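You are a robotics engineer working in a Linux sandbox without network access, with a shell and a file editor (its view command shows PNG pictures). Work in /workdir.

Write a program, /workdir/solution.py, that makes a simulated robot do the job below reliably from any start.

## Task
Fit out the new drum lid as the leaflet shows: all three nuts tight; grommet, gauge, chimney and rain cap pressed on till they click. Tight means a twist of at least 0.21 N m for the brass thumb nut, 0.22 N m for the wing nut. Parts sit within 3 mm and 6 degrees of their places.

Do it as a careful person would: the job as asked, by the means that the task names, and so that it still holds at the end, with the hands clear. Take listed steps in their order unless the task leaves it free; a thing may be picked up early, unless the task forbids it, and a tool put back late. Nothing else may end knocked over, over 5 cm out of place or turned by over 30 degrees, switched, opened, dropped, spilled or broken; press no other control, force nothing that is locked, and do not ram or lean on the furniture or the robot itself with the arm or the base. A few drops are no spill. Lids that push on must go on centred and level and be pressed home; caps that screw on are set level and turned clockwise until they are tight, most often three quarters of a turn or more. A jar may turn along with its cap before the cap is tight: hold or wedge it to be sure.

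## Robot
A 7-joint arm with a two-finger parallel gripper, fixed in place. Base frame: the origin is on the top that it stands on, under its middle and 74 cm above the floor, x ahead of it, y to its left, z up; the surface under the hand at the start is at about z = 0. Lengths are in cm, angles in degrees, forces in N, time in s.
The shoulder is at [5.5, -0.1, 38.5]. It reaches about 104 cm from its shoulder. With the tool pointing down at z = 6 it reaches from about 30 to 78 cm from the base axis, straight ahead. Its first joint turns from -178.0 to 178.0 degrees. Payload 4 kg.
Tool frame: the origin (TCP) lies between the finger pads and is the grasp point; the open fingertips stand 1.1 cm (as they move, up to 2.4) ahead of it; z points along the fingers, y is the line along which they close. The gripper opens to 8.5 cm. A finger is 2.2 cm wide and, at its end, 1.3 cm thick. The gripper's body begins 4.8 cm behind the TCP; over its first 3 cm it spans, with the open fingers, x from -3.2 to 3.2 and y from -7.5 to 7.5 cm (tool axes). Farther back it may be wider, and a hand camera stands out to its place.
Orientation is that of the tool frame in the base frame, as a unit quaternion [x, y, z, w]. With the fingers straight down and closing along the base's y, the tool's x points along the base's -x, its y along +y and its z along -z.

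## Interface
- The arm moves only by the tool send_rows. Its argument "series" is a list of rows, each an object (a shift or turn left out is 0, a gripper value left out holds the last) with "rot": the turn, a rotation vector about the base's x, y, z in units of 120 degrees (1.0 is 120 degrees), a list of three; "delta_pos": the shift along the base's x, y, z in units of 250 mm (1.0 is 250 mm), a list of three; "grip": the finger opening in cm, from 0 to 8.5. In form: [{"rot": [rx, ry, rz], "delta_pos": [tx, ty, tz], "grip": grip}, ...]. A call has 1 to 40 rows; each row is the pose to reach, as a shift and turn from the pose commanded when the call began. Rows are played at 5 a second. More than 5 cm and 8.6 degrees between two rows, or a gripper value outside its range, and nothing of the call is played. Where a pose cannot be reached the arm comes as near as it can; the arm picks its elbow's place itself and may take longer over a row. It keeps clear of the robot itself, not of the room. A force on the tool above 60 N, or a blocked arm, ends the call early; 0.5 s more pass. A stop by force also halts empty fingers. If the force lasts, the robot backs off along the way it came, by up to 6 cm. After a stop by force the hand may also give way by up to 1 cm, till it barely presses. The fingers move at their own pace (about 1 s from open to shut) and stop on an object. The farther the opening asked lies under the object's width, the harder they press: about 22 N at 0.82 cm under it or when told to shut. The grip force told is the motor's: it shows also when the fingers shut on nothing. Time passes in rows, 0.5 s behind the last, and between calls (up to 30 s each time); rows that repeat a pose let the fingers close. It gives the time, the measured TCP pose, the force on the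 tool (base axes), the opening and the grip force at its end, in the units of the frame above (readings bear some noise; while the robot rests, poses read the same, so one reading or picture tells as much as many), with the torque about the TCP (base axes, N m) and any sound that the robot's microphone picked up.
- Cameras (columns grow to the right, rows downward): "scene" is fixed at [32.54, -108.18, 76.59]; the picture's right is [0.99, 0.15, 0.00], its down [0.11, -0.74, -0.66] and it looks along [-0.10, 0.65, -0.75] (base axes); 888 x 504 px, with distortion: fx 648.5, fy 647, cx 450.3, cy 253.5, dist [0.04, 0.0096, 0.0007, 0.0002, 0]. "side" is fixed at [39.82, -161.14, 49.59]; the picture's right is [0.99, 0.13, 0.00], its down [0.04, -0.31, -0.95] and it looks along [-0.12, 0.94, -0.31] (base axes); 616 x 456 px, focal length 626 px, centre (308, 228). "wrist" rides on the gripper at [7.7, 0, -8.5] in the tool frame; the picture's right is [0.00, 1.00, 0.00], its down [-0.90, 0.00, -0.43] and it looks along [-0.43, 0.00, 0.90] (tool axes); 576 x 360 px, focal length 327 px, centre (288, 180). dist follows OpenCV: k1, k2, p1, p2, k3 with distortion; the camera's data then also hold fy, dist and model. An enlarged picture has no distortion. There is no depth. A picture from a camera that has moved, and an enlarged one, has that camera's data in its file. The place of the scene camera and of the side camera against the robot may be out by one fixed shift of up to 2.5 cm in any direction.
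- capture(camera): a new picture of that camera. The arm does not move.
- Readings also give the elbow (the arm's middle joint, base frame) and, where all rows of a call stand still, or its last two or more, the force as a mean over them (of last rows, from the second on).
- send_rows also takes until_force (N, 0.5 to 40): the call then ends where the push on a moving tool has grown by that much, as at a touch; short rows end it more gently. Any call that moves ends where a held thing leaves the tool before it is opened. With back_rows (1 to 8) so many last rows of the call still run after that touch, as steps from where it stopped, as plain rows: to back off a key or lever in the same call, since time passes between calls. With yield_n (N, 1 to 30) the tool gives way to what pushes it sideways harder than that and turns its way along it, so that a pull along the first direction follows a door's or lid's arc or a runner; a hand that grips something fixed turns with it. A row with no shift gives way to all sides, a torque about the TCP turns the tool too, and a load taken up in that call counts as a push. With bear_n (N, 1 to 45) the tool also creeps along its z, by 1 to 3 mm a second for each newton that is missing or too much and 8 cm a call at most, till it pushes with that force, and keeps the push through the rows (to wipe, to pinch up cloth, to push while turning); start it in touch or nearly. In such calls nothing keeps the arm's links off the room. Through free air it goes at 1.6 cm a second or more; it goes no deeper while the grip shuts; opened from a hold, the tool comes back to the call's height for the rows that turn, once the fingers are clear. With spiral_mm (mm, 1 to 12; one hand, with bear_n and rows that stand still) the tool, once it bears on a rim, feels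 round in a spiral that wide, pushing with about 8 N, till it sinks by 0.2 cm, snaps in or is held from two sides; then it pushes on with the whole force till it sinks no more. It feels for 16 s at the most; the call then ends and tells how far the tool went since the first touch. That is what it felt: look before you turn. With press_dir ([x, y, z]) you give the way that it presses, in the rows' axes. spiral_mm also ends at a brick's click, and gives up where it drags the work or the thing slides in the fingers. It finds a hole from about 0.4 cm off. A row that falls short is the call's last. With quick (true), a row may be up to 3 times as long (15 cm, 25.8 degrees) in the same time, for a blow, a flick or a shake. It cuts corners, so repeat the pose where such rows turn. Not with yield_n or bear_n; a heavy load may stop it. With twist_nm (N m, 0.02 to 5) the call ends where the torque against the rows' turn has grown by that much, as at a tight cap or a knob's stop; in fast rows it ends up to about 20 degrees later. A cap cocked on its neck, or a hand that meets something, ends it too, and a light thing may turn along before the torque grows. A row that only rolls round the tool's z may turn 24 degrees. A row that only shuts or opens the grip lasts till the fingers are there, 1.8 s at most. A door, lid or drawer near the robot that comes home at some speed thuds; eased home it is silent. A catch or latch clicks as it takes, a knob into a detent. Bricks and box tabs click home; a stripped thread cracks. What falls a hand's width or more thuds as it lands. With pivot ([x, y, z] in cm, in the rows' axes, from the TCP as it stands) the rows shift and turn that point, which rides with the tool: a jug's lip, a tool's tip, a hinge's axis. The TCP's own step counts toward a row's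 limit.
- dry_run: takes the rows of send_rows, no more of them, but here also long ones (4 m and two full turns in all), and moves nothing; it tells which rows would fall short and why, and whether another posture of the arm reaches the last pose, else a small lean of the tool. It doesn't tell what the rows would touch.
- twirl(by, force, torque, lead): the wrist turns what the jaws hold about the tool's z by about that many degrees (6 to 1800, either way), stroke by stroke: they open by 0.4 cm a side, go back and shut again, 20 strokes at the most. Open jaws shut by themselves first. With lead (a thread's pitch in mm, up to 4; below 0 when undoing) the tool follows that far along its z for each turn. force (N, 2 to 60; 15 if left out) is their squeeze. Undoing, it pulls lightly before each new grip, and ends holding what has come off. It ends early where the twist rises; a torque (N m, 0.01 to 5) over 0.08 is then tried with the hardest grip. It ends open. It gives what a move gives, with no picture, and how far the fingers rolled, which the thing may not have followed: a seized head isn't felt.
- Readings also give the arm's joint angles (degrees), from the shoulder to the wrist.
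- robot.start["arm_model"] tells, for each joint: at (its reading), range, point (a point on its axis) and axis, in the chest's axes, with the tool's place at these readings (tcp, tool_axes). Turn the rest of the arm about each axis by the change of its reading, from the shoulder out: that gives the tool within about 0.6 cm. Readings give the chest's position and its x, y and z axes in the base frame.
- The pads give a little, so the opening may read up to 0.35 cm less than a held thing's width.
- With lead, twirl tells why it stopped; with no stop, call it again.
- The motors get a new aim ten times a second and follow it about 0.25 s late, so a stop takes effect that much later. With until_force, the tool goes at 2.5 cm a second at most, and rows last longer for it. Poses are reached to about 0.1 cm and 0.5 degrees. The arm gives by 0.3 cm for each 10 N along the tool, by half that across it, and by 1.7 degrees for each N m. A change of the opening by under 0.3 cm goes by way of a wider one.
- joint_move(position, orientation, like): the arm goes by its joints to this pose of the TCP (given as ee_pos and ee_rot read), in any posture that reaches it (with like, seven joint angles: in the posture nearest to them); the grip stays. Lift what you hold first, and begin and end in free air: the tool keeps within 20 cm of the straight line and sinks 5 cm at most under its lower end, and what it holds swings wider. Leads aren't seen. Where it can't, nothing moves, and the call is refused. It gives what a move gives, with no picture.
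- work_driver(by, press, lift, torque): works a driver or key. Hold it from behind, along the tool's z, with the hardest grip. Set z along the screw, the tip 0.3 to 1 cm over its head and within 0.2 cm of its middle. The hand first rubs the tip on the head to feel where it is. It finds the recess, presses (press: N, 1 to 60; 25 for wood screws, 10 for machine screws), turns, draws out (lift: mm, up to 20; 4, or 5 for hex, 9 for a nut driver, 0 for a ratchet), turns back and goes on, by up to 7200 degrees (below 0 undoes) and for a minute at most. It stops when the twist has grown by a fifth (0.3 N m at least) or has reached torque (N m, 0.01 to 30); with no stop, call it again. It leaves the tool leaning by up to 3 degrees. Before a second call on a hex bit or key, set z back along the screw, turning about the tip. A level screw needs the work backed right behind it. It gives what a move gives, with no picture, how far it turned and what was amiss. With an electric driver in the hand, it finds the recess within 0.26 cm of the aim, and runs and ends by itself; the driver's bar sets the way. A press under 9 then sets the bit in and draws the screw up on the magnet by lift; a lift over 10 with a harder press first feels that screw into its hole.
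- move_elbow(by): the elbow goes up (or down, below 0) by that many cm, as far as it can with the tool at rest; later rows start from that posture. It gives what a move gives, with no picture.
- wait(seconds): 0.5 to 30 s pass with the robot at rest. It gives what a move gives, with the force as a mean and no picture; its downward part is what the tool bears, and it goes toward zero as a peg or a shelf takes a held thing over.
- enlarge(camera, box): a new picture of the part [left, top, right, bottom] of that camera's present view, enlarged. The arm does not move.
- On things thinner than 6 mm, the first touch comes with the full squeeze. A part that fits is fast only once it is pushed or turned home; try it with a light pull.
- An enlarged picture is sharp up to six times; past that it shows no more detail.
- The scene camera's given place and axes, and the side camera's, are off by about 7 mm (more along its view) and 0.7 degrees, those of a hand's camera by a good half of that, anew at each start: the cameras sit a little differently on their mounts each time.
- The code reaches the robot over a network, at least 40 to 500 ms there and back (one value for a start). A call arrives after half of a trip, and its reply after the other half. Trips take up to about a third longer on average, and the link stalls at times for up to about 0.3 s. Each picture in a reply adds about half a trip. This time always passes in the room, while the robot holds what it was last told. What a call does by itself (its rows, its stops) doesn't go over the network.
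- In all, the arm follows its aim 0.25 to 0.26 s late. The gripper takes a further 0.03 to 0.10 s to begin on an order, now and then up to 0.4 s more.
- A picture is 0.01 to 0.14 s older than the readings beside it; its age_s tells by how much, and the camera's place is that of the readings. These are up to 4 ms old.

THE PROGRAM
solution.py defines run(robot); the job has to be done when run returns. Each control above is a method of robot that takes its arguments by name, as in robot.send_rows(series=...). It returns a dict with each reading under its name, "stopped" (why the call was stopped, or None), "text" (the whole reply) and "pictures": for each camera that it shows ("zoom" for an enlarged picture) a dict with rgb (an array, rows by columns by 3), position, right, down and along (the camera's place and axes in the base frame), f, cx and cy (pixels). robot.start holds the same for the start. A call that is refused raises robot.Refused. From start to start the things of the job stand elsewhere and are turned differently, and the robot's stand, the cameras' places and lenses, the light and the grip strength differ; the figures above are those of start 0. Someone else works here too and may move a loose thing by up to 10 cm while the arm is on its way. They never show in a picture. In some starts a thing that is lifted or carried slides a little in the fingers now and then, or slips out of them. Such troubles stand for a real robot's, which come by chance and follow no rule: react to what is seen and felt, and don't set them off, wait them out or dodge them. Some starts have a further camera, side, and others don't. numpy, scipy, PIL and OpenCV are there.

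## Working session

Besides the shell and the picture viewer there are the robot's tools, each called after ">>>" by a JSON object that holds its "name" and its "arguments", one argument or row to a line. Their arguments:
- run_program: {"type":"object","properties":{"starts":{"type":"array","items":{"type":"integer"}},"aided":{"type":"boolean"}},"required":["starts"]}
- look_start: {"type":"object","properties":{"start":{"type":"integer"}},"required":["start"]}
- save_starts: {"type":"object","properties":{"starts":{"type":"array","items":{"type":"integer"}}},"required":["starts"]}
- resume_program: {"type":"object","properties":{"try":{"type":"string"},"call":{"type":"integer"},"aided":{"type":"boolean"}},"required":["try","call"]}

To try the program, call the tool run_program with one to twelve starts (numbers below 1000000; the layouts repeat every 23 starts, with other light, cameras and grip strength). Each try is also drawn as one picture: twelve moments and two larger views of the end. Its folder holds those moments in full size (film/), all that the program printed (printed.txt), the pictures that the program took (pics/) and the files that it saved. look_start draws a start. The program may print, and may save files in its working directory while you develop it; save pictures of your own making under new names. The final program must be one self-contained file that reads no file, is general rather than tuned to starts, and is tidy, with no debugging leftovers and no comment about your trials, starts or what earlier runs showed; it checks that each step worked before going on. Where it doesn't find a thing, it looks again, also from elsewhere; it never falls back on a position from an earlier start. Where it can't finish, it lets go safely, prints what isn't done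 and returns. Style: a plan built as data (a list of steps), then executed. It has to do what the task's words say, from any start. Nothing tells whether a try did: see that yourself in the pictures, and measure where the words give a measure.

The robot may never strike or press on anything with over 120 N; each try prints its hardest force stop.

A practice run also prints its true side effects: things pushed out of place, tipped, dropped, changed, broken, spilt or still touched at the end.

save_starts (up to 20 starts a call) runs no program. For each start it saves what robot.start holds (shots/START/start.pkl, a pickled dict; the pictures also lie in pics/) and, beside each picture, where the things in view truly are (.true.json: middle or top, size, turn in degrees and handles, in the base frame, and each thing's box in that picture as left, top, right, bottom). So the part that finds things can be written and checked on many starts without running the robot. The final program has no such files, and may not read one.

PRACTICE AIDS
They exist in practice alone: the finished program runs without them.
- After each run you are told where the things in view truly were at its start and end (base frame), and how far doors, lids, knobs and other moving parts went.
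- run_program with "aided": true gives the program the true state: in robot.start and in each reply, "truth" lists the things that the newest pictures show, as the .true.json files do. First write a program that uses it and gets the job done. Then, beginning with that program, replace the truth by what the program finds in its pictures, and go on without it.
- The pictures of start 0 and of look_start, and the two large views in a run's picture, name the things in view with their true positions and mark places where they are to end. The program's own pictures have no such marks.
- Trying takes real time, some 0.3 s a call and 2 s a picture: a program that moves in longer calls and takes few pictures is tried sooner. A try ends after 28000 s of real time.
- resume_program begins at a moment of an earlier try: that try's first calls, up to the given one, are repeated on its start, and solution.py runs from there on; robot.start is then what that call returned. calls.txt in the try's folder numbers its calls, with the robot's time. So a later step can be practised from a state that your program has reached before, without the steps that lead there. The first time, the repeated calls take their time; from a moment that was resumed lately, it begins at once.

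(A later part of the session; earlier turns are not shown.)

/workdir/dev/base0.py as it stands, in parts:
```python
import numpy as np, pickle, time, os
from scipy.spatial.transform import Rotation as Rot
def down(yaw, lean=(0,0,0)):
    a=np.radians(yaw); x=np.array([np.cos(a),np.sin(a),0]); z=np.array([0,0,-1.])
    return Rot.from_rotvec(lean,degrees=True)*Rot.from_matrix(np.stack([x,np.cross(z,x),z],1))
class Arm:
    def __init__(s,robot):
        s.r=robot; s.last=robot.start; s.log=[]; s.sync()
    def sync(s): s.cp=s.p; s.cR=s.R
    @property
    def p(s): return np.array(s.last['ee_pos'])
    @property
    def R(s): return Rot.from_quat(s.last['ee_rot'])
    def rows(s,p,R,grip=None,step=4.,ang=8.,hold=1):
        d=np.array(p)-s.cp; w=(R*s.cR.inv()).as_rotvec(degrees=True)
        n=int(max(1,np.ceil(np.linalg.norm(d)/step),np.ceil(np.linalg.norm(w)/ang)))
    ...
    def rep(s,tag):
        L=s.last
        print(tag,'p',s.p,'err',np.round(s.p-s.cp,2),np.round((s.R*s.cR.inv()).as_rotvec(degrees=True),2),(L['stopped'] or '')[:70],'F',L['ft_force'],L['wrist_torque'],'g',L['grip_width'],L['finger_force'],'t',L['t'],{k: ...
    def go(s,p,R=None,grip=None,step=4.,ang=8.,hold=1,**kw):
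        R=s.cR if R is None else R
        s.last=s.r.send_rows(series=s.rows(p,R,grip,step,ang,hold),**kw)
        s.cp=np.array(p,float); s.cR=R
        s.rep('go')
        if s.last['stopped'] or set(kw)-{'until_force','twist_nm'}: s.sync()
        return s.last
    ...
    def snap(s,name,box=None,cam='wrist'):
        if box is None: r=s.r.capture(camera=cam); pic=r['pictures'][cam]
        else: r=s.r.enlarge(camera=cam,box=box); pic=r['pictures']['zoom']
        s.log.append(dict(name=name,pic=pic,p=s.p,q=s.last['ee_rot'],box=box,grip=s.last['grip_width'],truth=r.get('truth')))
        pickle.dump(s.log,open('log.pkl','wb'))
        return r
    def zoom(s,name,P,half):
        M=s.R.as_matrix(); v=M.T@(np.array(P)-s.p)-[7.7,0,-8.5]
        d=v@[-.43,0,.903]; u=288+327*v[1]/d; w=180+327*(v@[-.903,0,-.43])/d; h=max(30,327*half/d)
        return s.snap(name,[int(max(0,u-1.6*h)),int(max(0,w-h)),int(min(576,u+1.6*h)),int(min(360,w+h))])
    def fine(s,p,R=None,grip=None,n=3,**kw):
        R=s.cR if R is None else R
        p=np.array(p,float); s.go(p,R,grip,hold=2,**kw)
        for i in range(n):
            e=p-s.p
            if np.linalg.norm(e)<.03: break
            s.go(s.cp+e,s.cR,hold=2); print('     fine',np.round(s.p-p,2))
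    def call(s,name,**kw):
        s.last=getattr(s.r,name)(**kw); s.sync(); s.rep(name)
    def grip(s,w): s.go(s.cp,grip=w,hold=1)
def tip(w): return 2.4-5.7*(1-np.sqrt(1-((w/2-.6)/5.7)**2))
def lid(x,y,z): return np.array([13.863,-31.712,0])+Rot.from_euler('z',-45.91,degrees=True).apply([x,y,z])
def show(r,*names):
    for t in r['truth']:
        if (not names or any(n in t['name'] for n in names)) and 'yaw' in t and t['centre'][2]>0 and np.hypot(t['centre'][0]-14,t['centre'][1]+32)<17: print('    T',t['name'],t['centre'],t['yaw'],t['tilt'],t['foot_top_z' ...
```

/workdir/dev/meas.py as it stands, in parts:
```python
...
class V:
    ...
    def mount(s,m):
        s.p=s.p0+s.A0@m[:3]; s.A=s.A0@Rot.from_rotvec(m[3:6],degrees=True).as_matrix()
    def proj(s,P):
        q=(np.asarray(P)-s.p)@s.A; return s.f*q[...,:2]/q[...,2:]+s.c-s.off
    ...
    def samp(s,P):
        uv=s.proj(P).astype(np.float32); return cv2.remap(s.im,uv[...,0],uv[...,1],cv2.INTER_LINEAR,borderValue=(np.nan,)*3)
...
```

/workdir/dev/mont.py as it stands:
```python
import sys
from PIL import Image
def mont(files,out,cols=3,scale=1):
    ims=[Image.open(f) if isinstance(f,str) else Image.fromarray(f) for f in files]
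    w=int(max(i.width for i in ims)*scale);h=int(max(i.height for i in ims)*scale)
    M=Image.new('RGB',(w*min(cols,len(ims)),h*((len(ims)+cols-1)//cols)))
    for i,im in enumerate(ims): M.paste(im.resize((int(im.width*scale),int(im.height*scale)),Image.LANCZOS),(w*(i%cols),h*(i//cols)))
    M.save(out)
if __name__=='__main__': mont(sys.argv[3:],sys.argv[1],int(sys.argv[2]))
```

View /workdir/runs/007_start0/film.png

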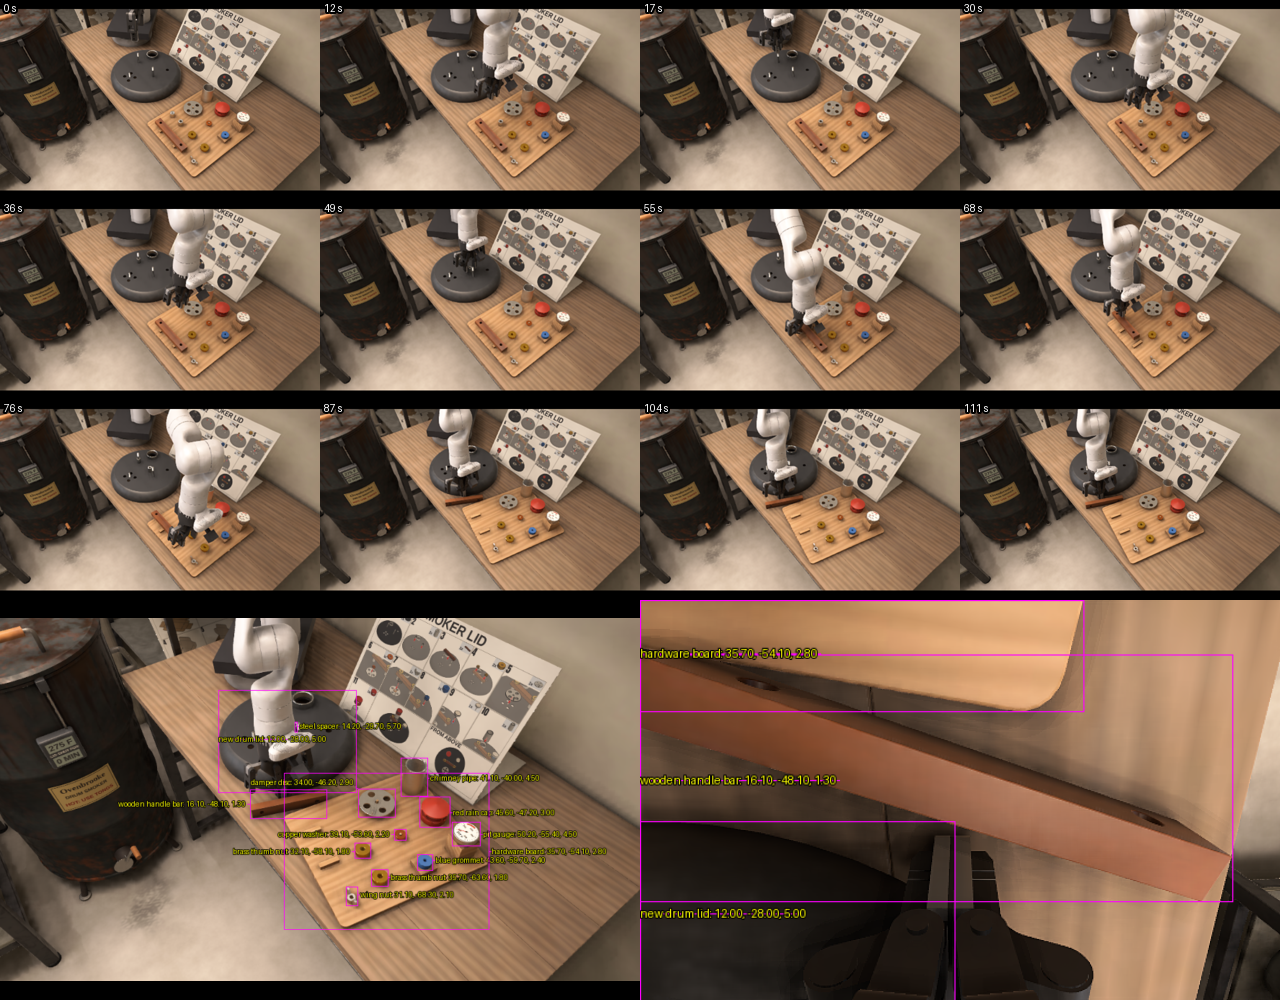

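```bash
cd /workdir; python3 - <<'EOF'
s=open('/workdir/dev/base0.py').read()
s=s.replace("        s.rep('go')\n","        if kw or s.last['stopped'] or s.verb: s.rep('go')\n").replace("class Arm:\n","class Arm:\n    verb=False\n").replace("; print('     fine',np.round(s.p-p,2))","").replace("[13.863,-31.712,0]","[13.84,-31.75,0]")
s=s.replace("'err',np.round(s.p-s.cp,2),np.round((s.R*s.cR.inv()).as_rotvec(degrees=True),2),","'err',np.round(s.p-s.cp,2),").replace("[:70]","[:110]")
s+='''
def where(a,name,near):
    T=[t for c in ('scene','side') for t in a.r.capture(camera=c)['truth'] if name in t['name']]
    return min(T,key=lambda t:np.hypot(*(np.array(t['centre'][:2])-near)))
def fetch(a,name,near,w,above,yaw,dest,dyaw,lean=(0,0,0),carry=13):
    """above: fingertip height over the foot"""
    for i in range(4):
        t=where(a,name,near); print('fetch',t['name'],t['centre'],t['tilt'])
        if t['tilt']>10: raise RuntimeError('tipped')
        x,y,_=t['centre']; R=down(yaw,lean); z=R.apply([0,0,1.])
        P=np.array([x,y,t['foot_top_z'][0]+above])-z*tip(w)
        a.go([*a.cp[:2],max(a.cp[2],16)]); a.go([*P[:2],16],R,grip=min(8.5,w+1.6)); a.fine(P,step=2,n=2)
        a.grip(0); print('   gripped',a.last['grip_width'],np.round(a.p-P,2)); a.go([*P[:2],carry+above+tip(w)]); a.zoom('held '+name,a.p+z*2,max(2.5,w*.7))
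        a.go([*dest[:2],carry+above+tip(w)],down(yaw+dyaw,lean))
        if a.last['grip_width']>.3*w: return above+tip(w)
        near=np.array(a.p[:2]+[x,y])/2
    raise RuntimeError('lost')
def lower(a,name,P,off,z0,z1,f=5):
    a.fine([*P[:2],z0+off+.4],n=2); print('   over',np.round(a.p-[*P[:2],0],2))
    a.go(a.cp-[0,0,.4+z0-z1+.3],step=.15,until_force=f); print('   foot at',a.p[2]-off); show(a.zoom('on '+name,a.p-[0,0,3],3.5),name)
'''
open('/workdir/dev/base0.py','w').write(s)
EOF
cat dev/base0.py > solution.py; cat >> solution.py <<'EOF'
def spiral(a,name,f=8,mm=4):
    a.go(a.cp,hold=3,bear_n=f,spiral_mm=mm); show(a.zoom('on',a.p-[0,0,3],3.5),name)
def leave(a,w,name):
    a.grip(min(8.5,w+1.6)); a.go(a.cp+[0,0,9]); show(a.snap('done'),name)
def g1(a):
    for near,sx in (((28.3,-53.7),-5.8),((31.8,-57.3),5.8)):
        P=lid(sx,0,0); off=fetch(a,'spacer',near,1.8,1.1,-46,P,0,carry=11); lower(a,'spacer',P,off,9.9,4.5)
        if a.p[2]-off>9: spiral(a,'spacer')
        leave(a,1.8,'spacer')
    P=lid(0,0,0); off=fetch(a,'handle',(28,-63),2.6,.1,-45,P,-.91,carry=11); lower(a,'handle',P,off,9.9,6.9)
    if a.p[2]-off>9: spiral(a,'handle')
    leave(a,2.6,'handle')
    P=lid(-5.8,0,0); off=fetch(a,'thumb',(36,-62),2.9,.3,-45,P,0,carry=11); lower(a,'thumb',P,off,9.9,9,f=4)
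    spiral(a,'thumb')
    for i in range(8):
        a.call('twirl',by=720,force=20,lead=1.25,torque=.3); show(a.zoom('on',a.p-[0,0,3],3),'thumb')
        if a.last['stopped']: print(a.last['text'][-300:]); break
    leave(a,2.9,'thumb')
def g2(a):
    P=lid(0.05,-8.3,0); off=fetch(a,'disc',(36,-49),7.4,-.2,-135,P,-.9,carry=11); lower(a,'disc',P,off,7,4.5)
    if a.p[2]-off>6: spiral(a,'disc')
    leave(a,7.4,'disc')
    off=fetch(a,'washer',(42,-56),2.2,-.1,-90,P,0,carry=11); lower(a,'washer',P,off,7,4.8)
    if a.p[2]-off>6: spiral(a,'washer')
    leave(a,2.2,'washer')
def g3(a):
    for name,near,w,ab,P,z0,z1,yaw in (('grommet',(48,-61),2.6,1.0,lid(6.0,7.6,0),4.5,3.7,-46),('gauge',(54,-55),4.7,4.9,lid(6.0,7.6,0),5.7,1,-46),('chimney',(41,-43),4.4,4.5,lid(-5.8,7.6,0),6.1,4.5,-135),('cap',(47,-49),5.4,.6,lid(-5.8,7.6,0),11.6,10,-135)):
        off=fetch(a,name,near,w,ab,yaw,P,0,carry=13); lower(a,name,P,off,z0,z1)
        for f in (10,20,30,40):
            a.go(a.cp,hold=5,bear_n=f,**(dict(spiral_mm=3) if f==10 else {})); print('   foot at',a.p[2]-off); show(a.zoom('on',a.p-[0,0,3],3.5),name)
            if 'click' in a.last['text']: break
        a.go(a.cp+[0,0,.05]); leave(a,w,name)
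def run(robot):
    a=Arm(robot)
    a.go([25,-45,25],down(-46))
    for g in (g1,g2,g3):
        try: g(a)
        except RuntimeError as e: print('FAILED',e)
EOF
```

```text
(no output)
```

>>> {"name": "run_program", "arguments": {
  "starts": [23],
  "aided": true
}}

```text
start 23: the program crashed; ended at 21 s after 16 calls; force stops 0; side effects: lid spacer is still touched; picture: runs/008_start23/film.png
truly, at the start (base frame, cm): new drum lid middle [13.8, -31.8, 5.0], turned -46.0 degrees; steel spacer middle [28.3, -53.7, 2.2], turned -45.0 degrees; steel spacer middle [31.8, -57.3, 2.2], turned -45.0 degrees; wooden handle bar middle [28.6, -63.3, 2.8], turned -45.0 degrees; damper disc middle [36.1, -49.5, 2.9], turned -45.0 degrees; copper washer middle [42.4, -55.9, 2.2], turned -45.0 degrees; brass thumb nut middle [36.4, -61.9, 1.8], turned -45.0 degrees; brass thumb nut middle [41.0, -66.5, 1.8], turned -45.0 degrees; wing nut middle [37.5, -72.1, 2.1], turned -45.0 degrees; chimney pipe middle [41.4, -42.8, 4.5], turned -45.0 degrees; red rain cap middle [47.4, -48.8, 3.0], turned -45.0 degrees; blue grommet middle [48.1, -60.8, 2.4], turned -45.0 degrees; pit gauge middle [53.7, -55.2, 4.5], turned -45.0 degrees; leaflet middle [44.4, -21.4, 13.3], turned -41.0 degrees; hardware board middle [39.2, -56.9, 2.8], turned -45.0 degrees
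truly, at the end (base frame, cm): new drum lid middle [13.8, -31.8, 5.0], turned -46.0 degrees; steel spacer middle [9.9, -27.7, 11.4], turned -45.0 degrees; steel spacer middle [31.8, -57.3, 2.2], turned -45.0 degrees; wooden handle bar middle [28.6, -63.3, 2.8], turned -45.0 degrees; damper disc middle [36.1, -49.5, 2.9], turned -45.0 degrees; copper washer middle [42.4, -55.9, 2.2], turned -45.0 degrees; brass thumb nut middle [36.4, -61.9, 1.8], turned -45.0 degrees; brass thumb nut middle [41.0, -66.5, 1.8], turned -45.0 degrees; wing nut middle [37.5, -72.1, 2.1], turned -45.0 degrees; chimney pipe middle [41.4, -42.8, 4.5], turned -45.0 degrees; red rain cap middle [47.4, -48.8, 3.0], turned -45.0 degrees; blue grommet middle [48.1, -60.8, 2.4], turned -45.0 degrees; pit gauge middle [53.7, -55.2, 4.5], turned -45.0 degrees; leaflet middle [44.4, -21.4, 13.3], turned -41.0 degrees; hardware board middle [39.2, -56.9, 2.8], turned -45.0 degrees; brown takeout box left front ear middle [17.5, -31.6, -29.8], turned to -0.0 degrees (shut 90.0, open 0.0)
truly, parts that move: brown takeout box right front ear turns from 90 (shut) to 0 (open) degrees: -0 at the start, -0 to -0 on the way, -0 at the end; brown takeout box left front ear turns from 90 (shut) to 0 (open) degrees: -0 at the start, -0 to -0 on the way, -0 at the end
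fetch steel spacer [28.3, -53.7, 2.2] 0
   gripped 1.79 [-0.03  0.05  0.05]
   over [-1.000e-02 -1.000e-02  1.377e+01]
Traceback (most recent call last):
  File "solution.py", line 116, in run
    try: g(a)
         ~^^^
  File "solution.py", line 86, in g1
    P=lid(sx,0,0); off=fetch(a,'spacer',near,1.8,1.1,-46,P,0,carry=11); lower(a,'spacer',P,off,9.9,4.5)
                                                                        ~~~~~^^^^^^^^^^^^^^^^^^^^^^^^^^
  File "solution.py", line 79, in lower
    a.go(a.cp-[0,0,.4+z0-z1+.3],step=.15,until_force=f); print('   foot at',a.p[2]-off); show(a.zoom('on '+name,a.p-[0,0,3],3.5),name)
    ~~~~^^^^^^^^^^^^^^^^^^^^^^^^^^^^^^^^^^^^^^^^^^^^^^^
  File "solution.py", line 29, in go
    s.last=s.r.send_rows(series=s.rows(p,R,grip,step,ang,hold),**kw)
           ~~~~~~~~~~~~~^^^^^^^^^^^^^^^^^^^^^^^^^^^^^^^^^^^^^^^^^^^^
Refused: the rows must be a list of 1 to 40 entries
```

```bash
cd /workdir; sed -i 's/step=.15,until_force=f/step=.2,until_force=f/; s/^from scipy.spatial.transform import Rotation as Rot/&\nnp.set_printoptions(suppress=True)/' solution.py dev/base0.py
```

```text
(no output)
```

>>> {"name": "run_program", "arguments": {
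  "starts": [23],
  "aided": true
}}

```text
start 23: the program ran to its end; ended at 528 s after 240 calls; force stops 0; side effects: none; picture: runs/009_start23/film.png
truly, at the start (base frame, cm): new drum lid middle [13.8, -31.8, 5.0], turned -46.0 degrees; steel spacer middle [28.3, -53.7, 2.2], turned -45.0 degrees; steel spacer middle [31.8, -57.3, 2.2], turned -45.0 degrees; wooden handle bar middle [28.6, -63.3, 2.8], turned -45.0 degrees; damper disc middle [36.1, -49.5, 2.9], turned -45.0 degrees; copper washer middle [42.4, -55.9, 2.2], turned -45.0 degrees; brass thumb nut middle [36.4, -61.9, 1.8], turned -45.0 degrees; brass thumb nut middle [41.0, -66.5, 1.8], turned -45.0 degrees; wing nut middle [37.5, -72.1, 2.1], turned -45.0 degrees; chimney pipe middle [41.4, -42.8, 4.5], turned -45.0 degrees; red rain cap middle [47.4, -48.8, 3.0], turned -45.0 degrees; blue grommet middle [48.1, -60.8, 2.4], turned -45.0 degrees; pit gauge middle [53.7, -55.2, 4.5], turned -45.0 degrees; leaflet middle [44.4, -21.4, 13.3], turned -41.0 degrees; hardware board middle [39.2, -56.9, 2.8], turned -45.0 degrees
truly, at the end (base frame, cm): new drum lid middle [13.8, -31.5, 5.0], turned -46.0 degrees; steel spacer middle [9.9, -27.3, 5.7], turned -45.0 degrees; steel spacer middle [17.8, -35.7, 5.7], turned -45.0 degrees; wooden handle bar middle [13.9, -31.6, 7.7], turned -46.0 degrees; damper disc middle [7.9, -37.3, 5.2], turned -46.0 degrees; copper washer middle [7.9, -37.3, 5.0], turned -49.0 degrees; brass thumb nut middle [9.8, -27.3, 9.2], turned -84.0 degrees; brass thumb nut middle [41.0, -66.5, 1.8], turned -45.0 degrees; wing nut middle [37.5, -72.1, 2.1], turned -45.0 degrees; chimney pipe middle [15.3, -22.1, 8.0], turned -46.0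 degrees; red rain cap middle [15.3, -22.1, 12.3], turned -45.0 degrees; blue grommet middle [23.5, -30.6, 4.7], turned -39.0 degrees; pit gauge middle [23.5, -30.6, 4.6], turned -37.0 degrees; leaflet middle [44.4, -21.4, 13.3], turned -41.0 degrees
truly, parts that move: brown takeout box right front ear turns from 90 (shut) to 0 (open) degrees: -0 at the start, -0 to -0 on the way, -0 at the end; brown takeout box left front ear turns from 90 (shut) to 0 (open) degrees: -0 at the start, -0 to -0 on the way, -0 at the end; brown takeout box left inner wall turns from 90 (shut) to 0 (open) degrees: 0 at the start, 0 to 0 on the way, 0 at the end; brown takeout box front wall turns from 90 (shut) to 0 (open) degrees: 0 at the start, 0 to 0 on the way, 0 at the end; brown takeout box right inner wall turns from 90 (shut) to 0 (open) degrees: 0 at the start, 0 to 0 on the way, 0 at the end; brown takeout box right wall top turns from 90 (shut) to 0 (open) degrees: 0 at the start, 0 to 0 on the way, 0 at the end; brown takeout box left outer wall turns from 90 (shut) to 0 (open) degrees: 0 at the start, 0 to 0 on the way, 0 at the end; brown takeout box right outer wall turns from 90 (shut) to 0 (open) degrees: 0 at the start, 0 to 0 on the way, 0 at the end
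d (1 is at the shoulder); short by 0.0 cm and 0.0 degrees)'}
   foot at 3.529168253364027
    T chimney pipe [15.4, -22.1, 8.0] -46.0 0 [4.5, 11.5]
go p [ 15.24 -22.16  10.2 ] err [0. 0. 0.]  F [-0.3, 0.9, 0.8] [-0.13, -0.06, 0.01] g 4.43 26.4 t 487.1 {'out of reach, approached as far as the arm can': 'row 1 (row 1: joint 4 at its end (1 is at the shoulder); short by 0.0 cm and 0.0 degrees)'}
   foot at 3.529168253364027
    T chimney pipe [15.4, -22.1, 8.0] -46.0 0 [4.5, 11.5]
go p [ 15.24 -22.16  10.2 ] err [0. 0. 0.]  F [0.1, 0.9, 3.3] [-0.07, -0.01, 0.0] g 4.43 26.5 t 488.1 {'out of reach, approached as far as the arm can': 'row 1 (row 1: joint 4 at its end (1 is at the shoulder); short by 0.0 cm and 0.0 degrees)'}
   foot at 3.529168253364027
    T chimney pipe [15.4, -22.1, 8.0] -46.0 0 [4.5, 11.5]
    T chimney pipe [15.3, -22.1, 8.0] -46.0 0 [4.5, 11.5]
fetch red rain cap [47.4, -48.8, 3.0] 0
   gripped 5.55 [-0.01 -0.02  0.01]
   over [-0.02 -0.01 14.67]
go p [ 15.11 -22.37  14.1 ] err [-0.09 -0.08  1.8 ] stopped in row 4: the force on the tool changed by as much as was asked; the commanded pose now lies on the ro F [1.2, 0.7, -0.6] [-0.01, 0.03, 0.0] g 5.55 25.9 t 512.7 {}
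   foot at 11.500943480203292
    T red rain cap [15.1, -22.3, 13.5] -45.0 1 [11.4, 15.6]
go p [ 15.33 -22.17  12.91] err [ 0.22  0.2  -1.19] stopped in row 6: it sank and bears again, or is held from two sides; the commanded pose is now the measured o F [0.0, -0.1, 0.6] [0.01, -0.01, 0.02] g 5.55 26.4 t 516.0 {'mean force': [-0.51, 0.75, 4.4], 'the tool went since the first touch': [0.14, 0.24, -1.15], 'heard': 'snap, pop'}
   foot at 10.310943480203292
    T red rain cap [15.3, -22.2, 12.3] -45.0 0 [10.3, 14.4]
go p [ 15.33 -22.16  12.79] err [ 0.    0.01 -0.12]  F [-0.1, 0.1, 16.5] [-0.04, -0.03, 0.0] g 5.55 27.3 t 518.0 {'mean force': [-0.64, 0.73, 17.43]}
   foot at 10.190943480203291
    T red rain cap [15.3, -22.1, 12.3] -45.0 0 [10.3, 14.3]
go p [ 15.31 -22.17  11.69] err [-0.02 -0.01 -1.1 ]  F [-0.9, -0.5, 17.0] [0.03, -0.04, -0.04] g 5.55 25.8 t 520.0 {'mean force': [-0.6, 0.43, 18.75]}
   foot at 9.090943480203292
    T red rain cap [15.3, -22.1, 12.3] -45.0 0 [10.3, 14.3]
go p [ 15.32 -22.15  10.6 ] err [ 0.01  0.02 -1.09]  F [-1.4, -1.8, 41.3] [0.21, 0.01, 0.02] g 5.6 26.0 t 522.1 {'mean force': [-0.81, -0.43, 29.97]}
   foot at 8.000943480203292
    T red rain cap [15.3, -22.1, 12.3] -45.0 0 [10.3, 14.3]
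    T red rain cap [15.3, -22.1, 12.3] -45.0 0 [10.3, 14.3]
```

```bash
cd /workdir; cat runs/009_start23/printed.txt | cut -c1-420
```

```text
fetch steel spacer [28.3, -53.7, 2.2] 0
   gripped 1.81 [0.   0.09 0.05]
   over [-0.04  0.05 13.8 ]
go p [  9.76 -27.48   8.06] err [-0.07  0.02  0.32] stopped in row 32: the force on the tool changed by as much as was asked; the commanded pose now lies on the r F [0.0, 0.4, 0.7] [0.01, 0.02, 0.01] g 1.81 26.4 t 28.0 {}
   foot at 4.567900211696918
    T steel spacer [9.8, -27.5, 5.7] -45.0 0 [4.5, 6.9]
    T steel spacer [9.8, -27.5, 5.7] -45.0 0 [4.5, 6.9]
fetch steel spacer [31.8, -57.3, 2.2] 0
   gripped 1.8 [ 0.01 -0.06  0.01]
   over [ 0.   -0.02 13.82]
go p [ 17.85 -36.     8.  ] err [ 0.06 -0.05  0.25] stopped in row 32: the force on the tool changed by as much as was asked; the commanded pose now lies on the r F [0.3, 0.0, 0.2] [0.01, -0.01, 0.04] g 1.8 26.2 t 55.7 {}
   foot at 4.507900211696917
    T steel spacer [9.8, -27.5, 5.7] -45.0 0 [4.5, 6.9]
    T steel spacer [17.8, -36.0, 5.7] -45.0 0 [4.5, 6.9]
    T steel spacer [9.8, -27.5, 5.7] -45.0 0 [4.5, 6.9]
    T steel spacer [17.8, -36.0, 5.7] -45.0 0 [4.5, 6.9]
fetch wooden handle bar [28.6, -63.3, 2.8] 0
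   gripped 2.63 [0.   0.01 0.05]
   over [-0.02 -0.05 12.8 ]
go p [ 13.84 -31.83   9.42] err [ 0.   -0.06  0.32] stopped in row 20: the force on the tool changed by as much as was asked; the commanded pose now lies on the r F [0.0, 0.0, 0.3] [0.0, -0.02, 0.07] g 2.63 27.0 t 81.3 {}
   foot at 6.9631457505076195
    T wooden handle bar [13.9, -31.8, 7.7] -46.0 0 [6.9, 8.5]
    T wooden handle bar [13.9, -31.8, 7.7] -46.0 0 [6.9, 8.5]
fetch brass thumb nut [36.4, -61.9, 1.8] 0
   gripped 2.87 [ 0.08  0.   -0.06]
   over [ 0.05 -0.04 12.95]
go p [  9.84 -27.62  11.8 ] err [-0.    0.01  0.52] stopped in row 8: the force on the tool changed by as much as was asked; the commanded pose now lies on the ro F [-0.2, -0.8, -2.9] [-0.02, 0.03, -0.01] g 2.87 26.1 t 105.1 {}
   foot at 9.163733505235935
    T brass thumb nut [9.8, -27.6, 10.0] -45.0 0 [9.2, 10.7]
go p [ 10.   -27.45  11.75] err [ 0.16  0.17 -0.05] stopped in row 4: it sank and bears again, or is held from two sides; the commanded pose is now the measured o F [4.3, 2.4, 0.8] [0.02, -0.08, 0.02] g 2.87 26.9 t 112.2 {'mean force': [-0.6, 1.22, 7.24], 'the tool went since the first touch': [0.17, 0.19, -0.03]}
    T brass thumb nut [10.0, -27.4, 10.0] -45.0 0 [9.2, 10.8]
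twirl p [ 10.01 -27.44  11.44] err [0. 0. 0.]  F [-0.5, 0.2, 0.2] [0.02, -0.02, -0.03] g 4.4 0.0 t 161.7 {'mean force': [-0.22, -0.01, 0.05], 'fingers rolled': 720.0, 'strokes': 5}
    T brass thumb nut [10.0, -27.4, 9.8] -44.0 0 [9.0, 10.5]
twirl p [ 10.02 -27.36  11.24] err [0. 0. 0.]  F [1.2, 0.4, 0.0] [-0.01, -0.02, -0.02] g 4.4 0.0 t 221.1 {'mean force': [-0.03, -0.31, -0.21], 'fingers rolled': 720.0, 'strokes': 6}
    T brass thumb nut [10.0, -27.4, 9.5] -41.0 0 [8.8, 10.3]
twirl p [ 10.   -27.38  11.01] err [0. 0. 0.]  F [0.3, -0.1, 0.7] [0.0, 0.02, -0.02] g 4.45 0.1 t 280.8 {'mean force': [-0.05, 0.16, -0.15], 'fingers rolled': 720.0, 'strokes': 6}
    T brass thumb nut [10.0, -27.4, 9.3] -23.0 0 [8.5, 10.0]
twirl p [  9.98 -27.3   11.02] err [0. 0. 0.] the twist at the wrist rose to the torque asked for F [0.2, 0.5, 0.1] [0.0, 0.01, 0.02] g 4.1 0.0 t 295.8 {'mean force': [0.11, -0.21, 0.13], 'fingers rolled': 55.0, 'strokes': 2}
    T brass thumb nut [10.0, -27.4, 9.2] -84.0 0 [8.5, 10.0]
inger_force: 0.0
joint angles: [-45.2, 43.1, 49.6, 140.8, -78.4, 30.6, -79.1]
elbow: [26.08, -21.36, 68.82]
chest position: [-0.0, 0.01, 38.47]
chest axes: [[1.0, 0.0, 0.0], [0.0, 1.0, 0.0], [0.0, 0.0, 1.0]]
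fingers rolled: 55.0
strokes: 2
stopped: the twist at the wrist rose to the torque asked for
    T brass thumb nut [10.0, -27.4, 9.2] -84.0 0 [8.5, 10.0]
fetch damper disc [36.1, -49.5, 2.9] 0
   gripped 7.38 [0.04 0.03 0.03]
   over [-0.02 -0.01  8.69]
go p [  7.87 -37.56   8.21] err [ 0.   -0.11  2.79] stopped in row 4: the force on the tool changed by as much as was asked; the commanded pose now lies on the ro F [-0.9, -0.3, -0.1] [0.01, 0.0, 0.0] g 7.38 26.0 t 319.4 {}
   foot at 6.926695702759442
    T damper disc [7.8, -37.6, 7.6] -46.0 0 [6.9, 8.2]
go p [  8.02 -37.2    6.03] err [ 0.15  0.36 -2.18] stopped in row 4: it sank and bears again, or is held from two sides; the commanded pose is now the measured o F [0.9, 0.2, 1.2] [-0.02, -0.01, 0.03] g 7.38 26.0 t 326.0 {'mean force': [-0.36, 0.53, 4.73], 'the tool went since the first touch': [0.13, 0.34, -2.18]}
    T damper disc [8.0, -37.3, 5.4] -46.0 2 [4.6, 6.2]
    T damper disc [8.0, -37.3, 5.2] -46.0 0 [4.5, 5.8]
fetch copper washer [42.4, -55.9, 2.2] 0
   gripped 2.22 [ 0.07  0.06 -0.04]
   over [0.08 0.   9.71]
go p [  8.03 -37.56   9.1 ] err [0.03 0.04 2.34] stopped in row 5: the force on the tool changed by as much as was asked; the commanded pose now lies on the ro F [-0.2, 0.1, 0.1] [-0.02, -0.02, 0.01] g 2.22 27.0 t 348.8 {}
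   foot at 6.8219721733686445
    T copper washer [8.0, -37.6, 7.1] -45.0 1 [6.9, 7.3]
go p [  7.98 -37.27   8.49] err [-0.05  0.29 -0.61] stopped in row 4: it sank and bears again, or is held from two sides; the commanded pose is now the measured o F [-1.2, -0.3, 0.7] [-0.02, -0.01, 0.01] g 2.22 26.9 t 357.3 {'mean force': [-0.58, -0.66, 7.1], 'the tool went since the first touch': [-0.04, 0.43, -0.59]}
    T copper washer [8.0, -37.3, 6.7] -38.0 36 [5.6, 7.8]
    T copper washer [8.0, -37.3, 5.0] -49.0 0 [4.8, 5.2]
fetch blue grommet [48.1, -60.8, 2.4] 0
   gripped 2.72 [ 0.03  0.18 -0.15]
   over [-0.02 -0.08  8.2 ]
go p [ 23.36 -30.8    7.39] err [-0.83  0.61  0.74] stopped in row 6: the force on the tool changed by as much as was asked; the commanded pose now lies on the ro F [0.5, 0.8, 0.8] [-0.01, -0.02, 0.0] g 2.61 27.2 t 384.2 {}
   foot at 4.03314575050762
    T blue grommet [23.4, -30.9, 5.5] -44.0 1 [4.5, 6.5]
go p [ 23.51 -30.49   6.91] err [ 0.15  0.31 -0.48]  F [-9.6, -1.1, 9.5] [0.06, 0.02, 0.05] g 2.61 26.7 t 402.0 {'mean force': [-0.46, 0.52, 7.91], 'the tool went since the first touch': [0.12, 0.32, -0.45]}
   foot at 3.5531457505076203
    T blue grommet [23.5, -30.6, 5.0] -42.0 2 [4.0, 6.1]
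go p [ 23.51 -30.54   6.88] err [ 0.   -0.05 -0.03]  F [-10.5, 0.9, 22.1] [0.26, -0.15, 0.09] g 2.61 26.7 t 404.0 {'mean force': [-9.35, 0.48, 19.29]}
   foot at 3.52314575050762
    T blue grommet [23.6, -30.6, 5.0] -41.0 1 [4.0, 6.1]
go p [ 23.5  -30.54   6.88] err [-0.01  0.    0.  ]  F [-10.8, 1.4, 30.5] [0.31, -0.2, 0.07] g 2.61 26.9 t 406.0 {'mean force': [-10.1, 1.82, 29.4]}
   foot at 3.52314575050762
    T blue grommet [23.6, -30.6, 5.0] -41.0 1 [4.0, 6.0]
go p [ 23.5  -30.54   6.87] err [ 0.    0.   -0.01]  F [-11.2, 3.1, 40.8] [0.4, -0.17, 0.13] g 2.61 26.6 t 408.0 {'mean force': [-10.78, 3.18, 39.36]}
   foot at 3.5131457505076202
    T blue grommet [23.6, -30.6, 5.0] -41.0 1 [4.0, 6.0]
    T blue grommet [23.5, -30.6, 4.9] -39.0 0 [3.9, 5.9]
fetch pit gauge [53.9, -55.1, 4.5] 0
   gripped 4.66 [-0.05 -0.05 -0.03]
   over [ 0.07 -0.07 13.22]
go p [ 23.51 -30.87   9.84] err [ 0.26  0.32 -0.68] stopped in row 19: the force on the tool changed by as much as was asked; the commanded pose now lies on the r F [0.1, 0.7, 0.8] [-0.07, 0.01, 0.02] g 4.61 24.5 t 438.5 {}
   foot at 2.8152880260791724
    T pit gauge [23.6, -30.8, 7.3] -37.0 5 [4.0, 10.6]
go p [ 23.33 -30.73   9.05] err [-0.18  0.14 -0.79] stopped in row 6: it sank and bears again, or is held from two sides; the commanded pose is now the measured o F [1.2, -0.2, 0.8] [0.02, 0.02, 0.0] g 4.61 24.7 t 445.9 {'mean force': [0.05, 1.71, 7.24], 'the tool went since the first touch': [-0.16, 0.14, -0.78], 'heard': 'pop'}
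   foot at 2.0252880260791732
    T pit gauge [23.5, -30.8, 6.5] -37.0 3 [3.3, 9.7]
go p [ 23.36 -30.69   8.66] err [ 0.03  0.04 -0.39]  F [-1.5, 2.9, 14.0] [-0.14, 0.04, -0.03] g 4.61 24.8 t 447.9 {'mean force': [-1.52, 2.65, 14.69], 'heard': 'snap'}
   foot at 1.6352880260791727
    T pit gauge [23.5, -30.7, 6.1] -37.0 3 [2.9, 9.3]
go p [ 23.38 -30.6    7.  ] err [ 0.02  0.09 -1.66]  F [-1.9, 6.3, 20.1] [0.02, -0.01, -0.02] g 4.61 24.3 t 449.9 {'mean force': [-1.66, 4.79, 16.33], 'heard': 'snap'}
   foot at -0.024711973920827468
    T pit gauge [23.5, -30.7, 4.6] -37.0 2 [1.4, 7.8]
go p [ 23.43 -30.67   6.68] err [ 0.05 -0.07 -0.32]  F [-1.6, 6.3, 41.7] [0.25, 0.12, 0.07] g 4.61 24.7 t 452.0 {'mean force': [-1.72, 6.06, 36.46]}
   foot at -0.34471197392082775
    T pit gauge [23.5, -30.7, 4.6] -37.0 2 [1.4, 7.8]
    T pit gauge [23.5, -30.6, 4.6] -37.0 0 [1.5, 7.7]
fetch chimney pipe [41.4, -42.8, 4.5] 0
   gripped 4.4 [ 0.01 -0.08  0.01]
   over [ 0.04 -0.03 13.16]
go p [ 15.28 -22.32  11.83] err [-0.01 -0.1  -0.48] stopped in row 9: the force on the tool changed by as much as was asked; the commanded pose now lies on the ro F [0.8, 1.2, -0.7] [0.07, 0.0, 0.02] g 4.43 26.5 t 478.7 {}
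   foot at 5.159168253364028
    T chimney pipe [15.4, -22.2, 9.5] -46.0 2 [5.9, 13.1]
go p [ 15.24 -22.16  10.19] err [-0.04  0.16 -1.64] stopped in row 6: it sank and bears again, or is held from two sides; the commanded pose is now the measured o F [-0.5, 2.7, -0.1] [-0.13, -0.06, 0.07] g 4.43 26.4 t 485.0 {'mean force': [0.43, 2.57, 5.61], 'the tool went since the first touch': [-0.04, 0.13, -1.62], 'heard': 'snap'}
   foot at 3.519168253364027
    T chimney pipe [15.4, -22.1, 8.0] -46.0 0 [4.5, 11.5]
go p [ 15.24 -22.16  10.2 ] err [0.   0.   0.01]  F [-0.2, 0.5, 5.1] [-0.08, 0.03, -0.02] g 4.43 26.4 t 486.0 {'out of reach, approached as far as the arm can': 'row 1 (row 1: joint 4 at its end (1 is at the shoulder); short by 0.0 cm and 0.0 degrees)'}
   foot at 3.529168253364027
    T chimney pipe [15.4, -22.1, 8.0] -46.0 0 [4.5, 11.5]
go p [ 15.24 -22.16  10.2 ] err [0. 0. 0.]  F [-0.3, 0.9, 0.8] [-0.13, -0.06, 0.01] g 4.43 26.4 t 487.1 {'out of reach, approached as far as the arm can': 'row 1 (row 1: joint 4 at its end (1 is at the shoulder); short by 0.0 cm and 0.0 degrees)'}
   foot at 3.529168253364027
    T chimney pipe [15.4, -22.1, 8.0] -46.0 0 [4.5, 11.5]
go p [ 15.24 -22.16  10.2 ] err [0. 0. 0.]  F [0.1, 0.9, 3.3] [-0.07, -0.01, 0.0] g 4.43 26.5 t 488.1 {'out of reach, approached as far as the arm can': 'row 1 (row 1: joint 4 at its end (1 is at the shoulder); short by 0.0 cm and 0.0 degrees)'}
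   foot at 3.529168253364027
    T chimney pipe [15.4, -22.1, 8.0] -46.0 0 [4.5, 11.5]
    T chimney pipe [15.3, -22.1, 8.0] -46.0 0 [4.5, 11.5]
fetch red rain cap [47.4, -48.8, 3.0] 0
   gripped 5.55 [-0.01 -0.02  0.01]
   over [-0.02 -0.01 14.67]
go p [ 15.11 -22.37  14.1 ] err [-0.09 -0.08  1.8 ] stopped in row 4: the force on the tool changed by as much as was asked; the commanded pose now lies on the ro F [1.2, 0.7, -0.6] [-0.01, 0.03, 0.0] g 5.55 25.9 t 512.7 {}
   foot at 11.500943480203292
    T red rain cap [15.1, -22.3, 13.5] -45.0 1 [11.4, 15.6]
go p [ 15.33 -22.17  12.91] err [ 0.22  0.2  -1.19] stopped in row 6: it sank and bears again, or is held from two sides; the commanded pose is now the measured o F [0.0, -0.1, 0.6] [0.01, -0.01, 0.02] g 5.55 26.4 t 516.0 {'mean force': [-0.51, 0.75, 4.4], 'the tool went since the first touch': [0.14, 0.24, -1.15], 'heard': 'snap, pop'}
   foot at 10.310943480203292
    T red rain cap [15.3, -22.2, 12.3] -45.0 0 [10.3, 14.4]
go p [ 15.33 -22.16  12.79] err [ 0.    0.01 -0.12]  F [-0.1, 0.1, 16.5] [-0.04, -0.03, 0.0] g 5.55 27.3 t 518.0 {'mean force': [-0.64, 0.73, 17.43]}
   foot at 10.190943480203291
    T red rain cap [15.3, -22.1, 12.3] -45.0 0 [10.3, 14.3]
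go p [ 15.31 -22.17  11.69] err [-0.02 -0.01 -1.1 ]  F [-0.9, -0.5, 17.0] [0.03, -0.04, -0.04] g 5.55 25.8 t 520.0 {'mean force': [-0.6, 0.43, 18.75]}
   foot at 9.090943480203292
    T red rain cap [15.3, -22.1, 12.3] -45.0 0 [10.3, 14.3]
go p [ 15.32 -22.15  10.6 ] err [ 0.01  0.02 -1.09]  F [-1.4, -1.8, 41.3] [0.21, 0.01, 0.02] g 5.6 26.0 t 522.1 {'mean force': [-0.81, -0.43, 29.97]}
   foot at 8.000943480203292
    T red rain cap [15.3, -22.1, 12.3] -45.0 0 [10.3, 14.3]
    T red rain cap [15.3, -22.1, 12.3] -45.0 0 [10.3, 14.3]
```

```bash
cd /workdir; cat > /tmp/c.py <<'EOF'
import sys; sys.path.insert(0,'/workdir/dev')
from meas import *
from mont import mont
L=pickle.load(open('/workdir/runs/004_start0/log.pkl','rb'))[16:]
F,m=pickle.load(open('/tmp/Fm2.pkl','rb'))
# vertical-plane rectification through each part's axis, facing the camera, with rims drawn
def B(x,y): return np.array([39.2,-56.9,0])+Rot.from_euler('z',-45,degrees=True).apply([x,y,0])
M={'steel spacer':(B(-9.95,-5.5),1,[(0,.9),(2.35,.9),(2.4,.56),(2.3,.46)]),
'damper disc':(B(-7.45,3),2.2,[(0,3.7),(.3,3.7),(.3,.38)]),
'copper washer':(B(1.55,3),2,[(0,1.1),(.4,1.1),(.4,.4)]),
'brass thumb nut':(B(1.55,-5.5),1,[(0,1.43),(1.45,1.43),(1.5,.52)]),
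'wing nut':(B(9.55,-12),1,[(0,.75),(1.2,.75),(1.2,.4)]),
'chimney pipe':(B(-8.45,11.5),1,[(0,2.2),(7,2.2),(7,1.9)]),
'red rain cap':(B(.05,11.5),1,[(0,2.65),(1.6,2.65),(2.8,2.8),(3,2.8),(4,.05)]),
'blue grommet':(B(9.05,3.5),1.4,[(.8,1.3),(1.95,1.3),(2,.38)]),
'pit gauge':(B(9.05,11.5),1.4,[(4.9,2.35),(6.05,2.35),(6.1,2.15)])}
ims=[];seen=set()
for l in L:
    n=l['name']
    if n not in M or n in seen: continue
    seen.add(n); v=V(l['pic']); v.mount(m); c,z0,rims=M[n]; im=v.rgb.copy()
    for z,r in rims:
        a=np.arange(48)*np.pi/24
        for u in v.proj(c+np.c_[r*np.cos(a),r*np.sin(a),0*a+z0+z]): cv2.circle(im,tuple(int(round(x*8)) for x in u),8,(0,255,0),-1,cv2.LINE_AA,3)
    ims.append(im)
    if n=='wing nut':
        g=np.arange(-2.5,2.5,.01); S,Z=np.meshgrid(g,3.6-np.arange(0,3,.01)); e=(B(1,0)-B(0,0)); nn=B(0,1)-B(0,0)
        W=[np.nan_to_num(v.samp(c+S[...,None]*e+Z[...,None]*[0,0,1]+k*nn)).astype(np.uint8) for k in(-.15,)]
        for w in W:
            w[10::50,::4]=(0,255,0); w[::4,::50]=(0,255,0)
mont(ims+W,'/tmp/m.png',3)
EOF
python3 /tmp/c.py
```

```text
(no output)
```

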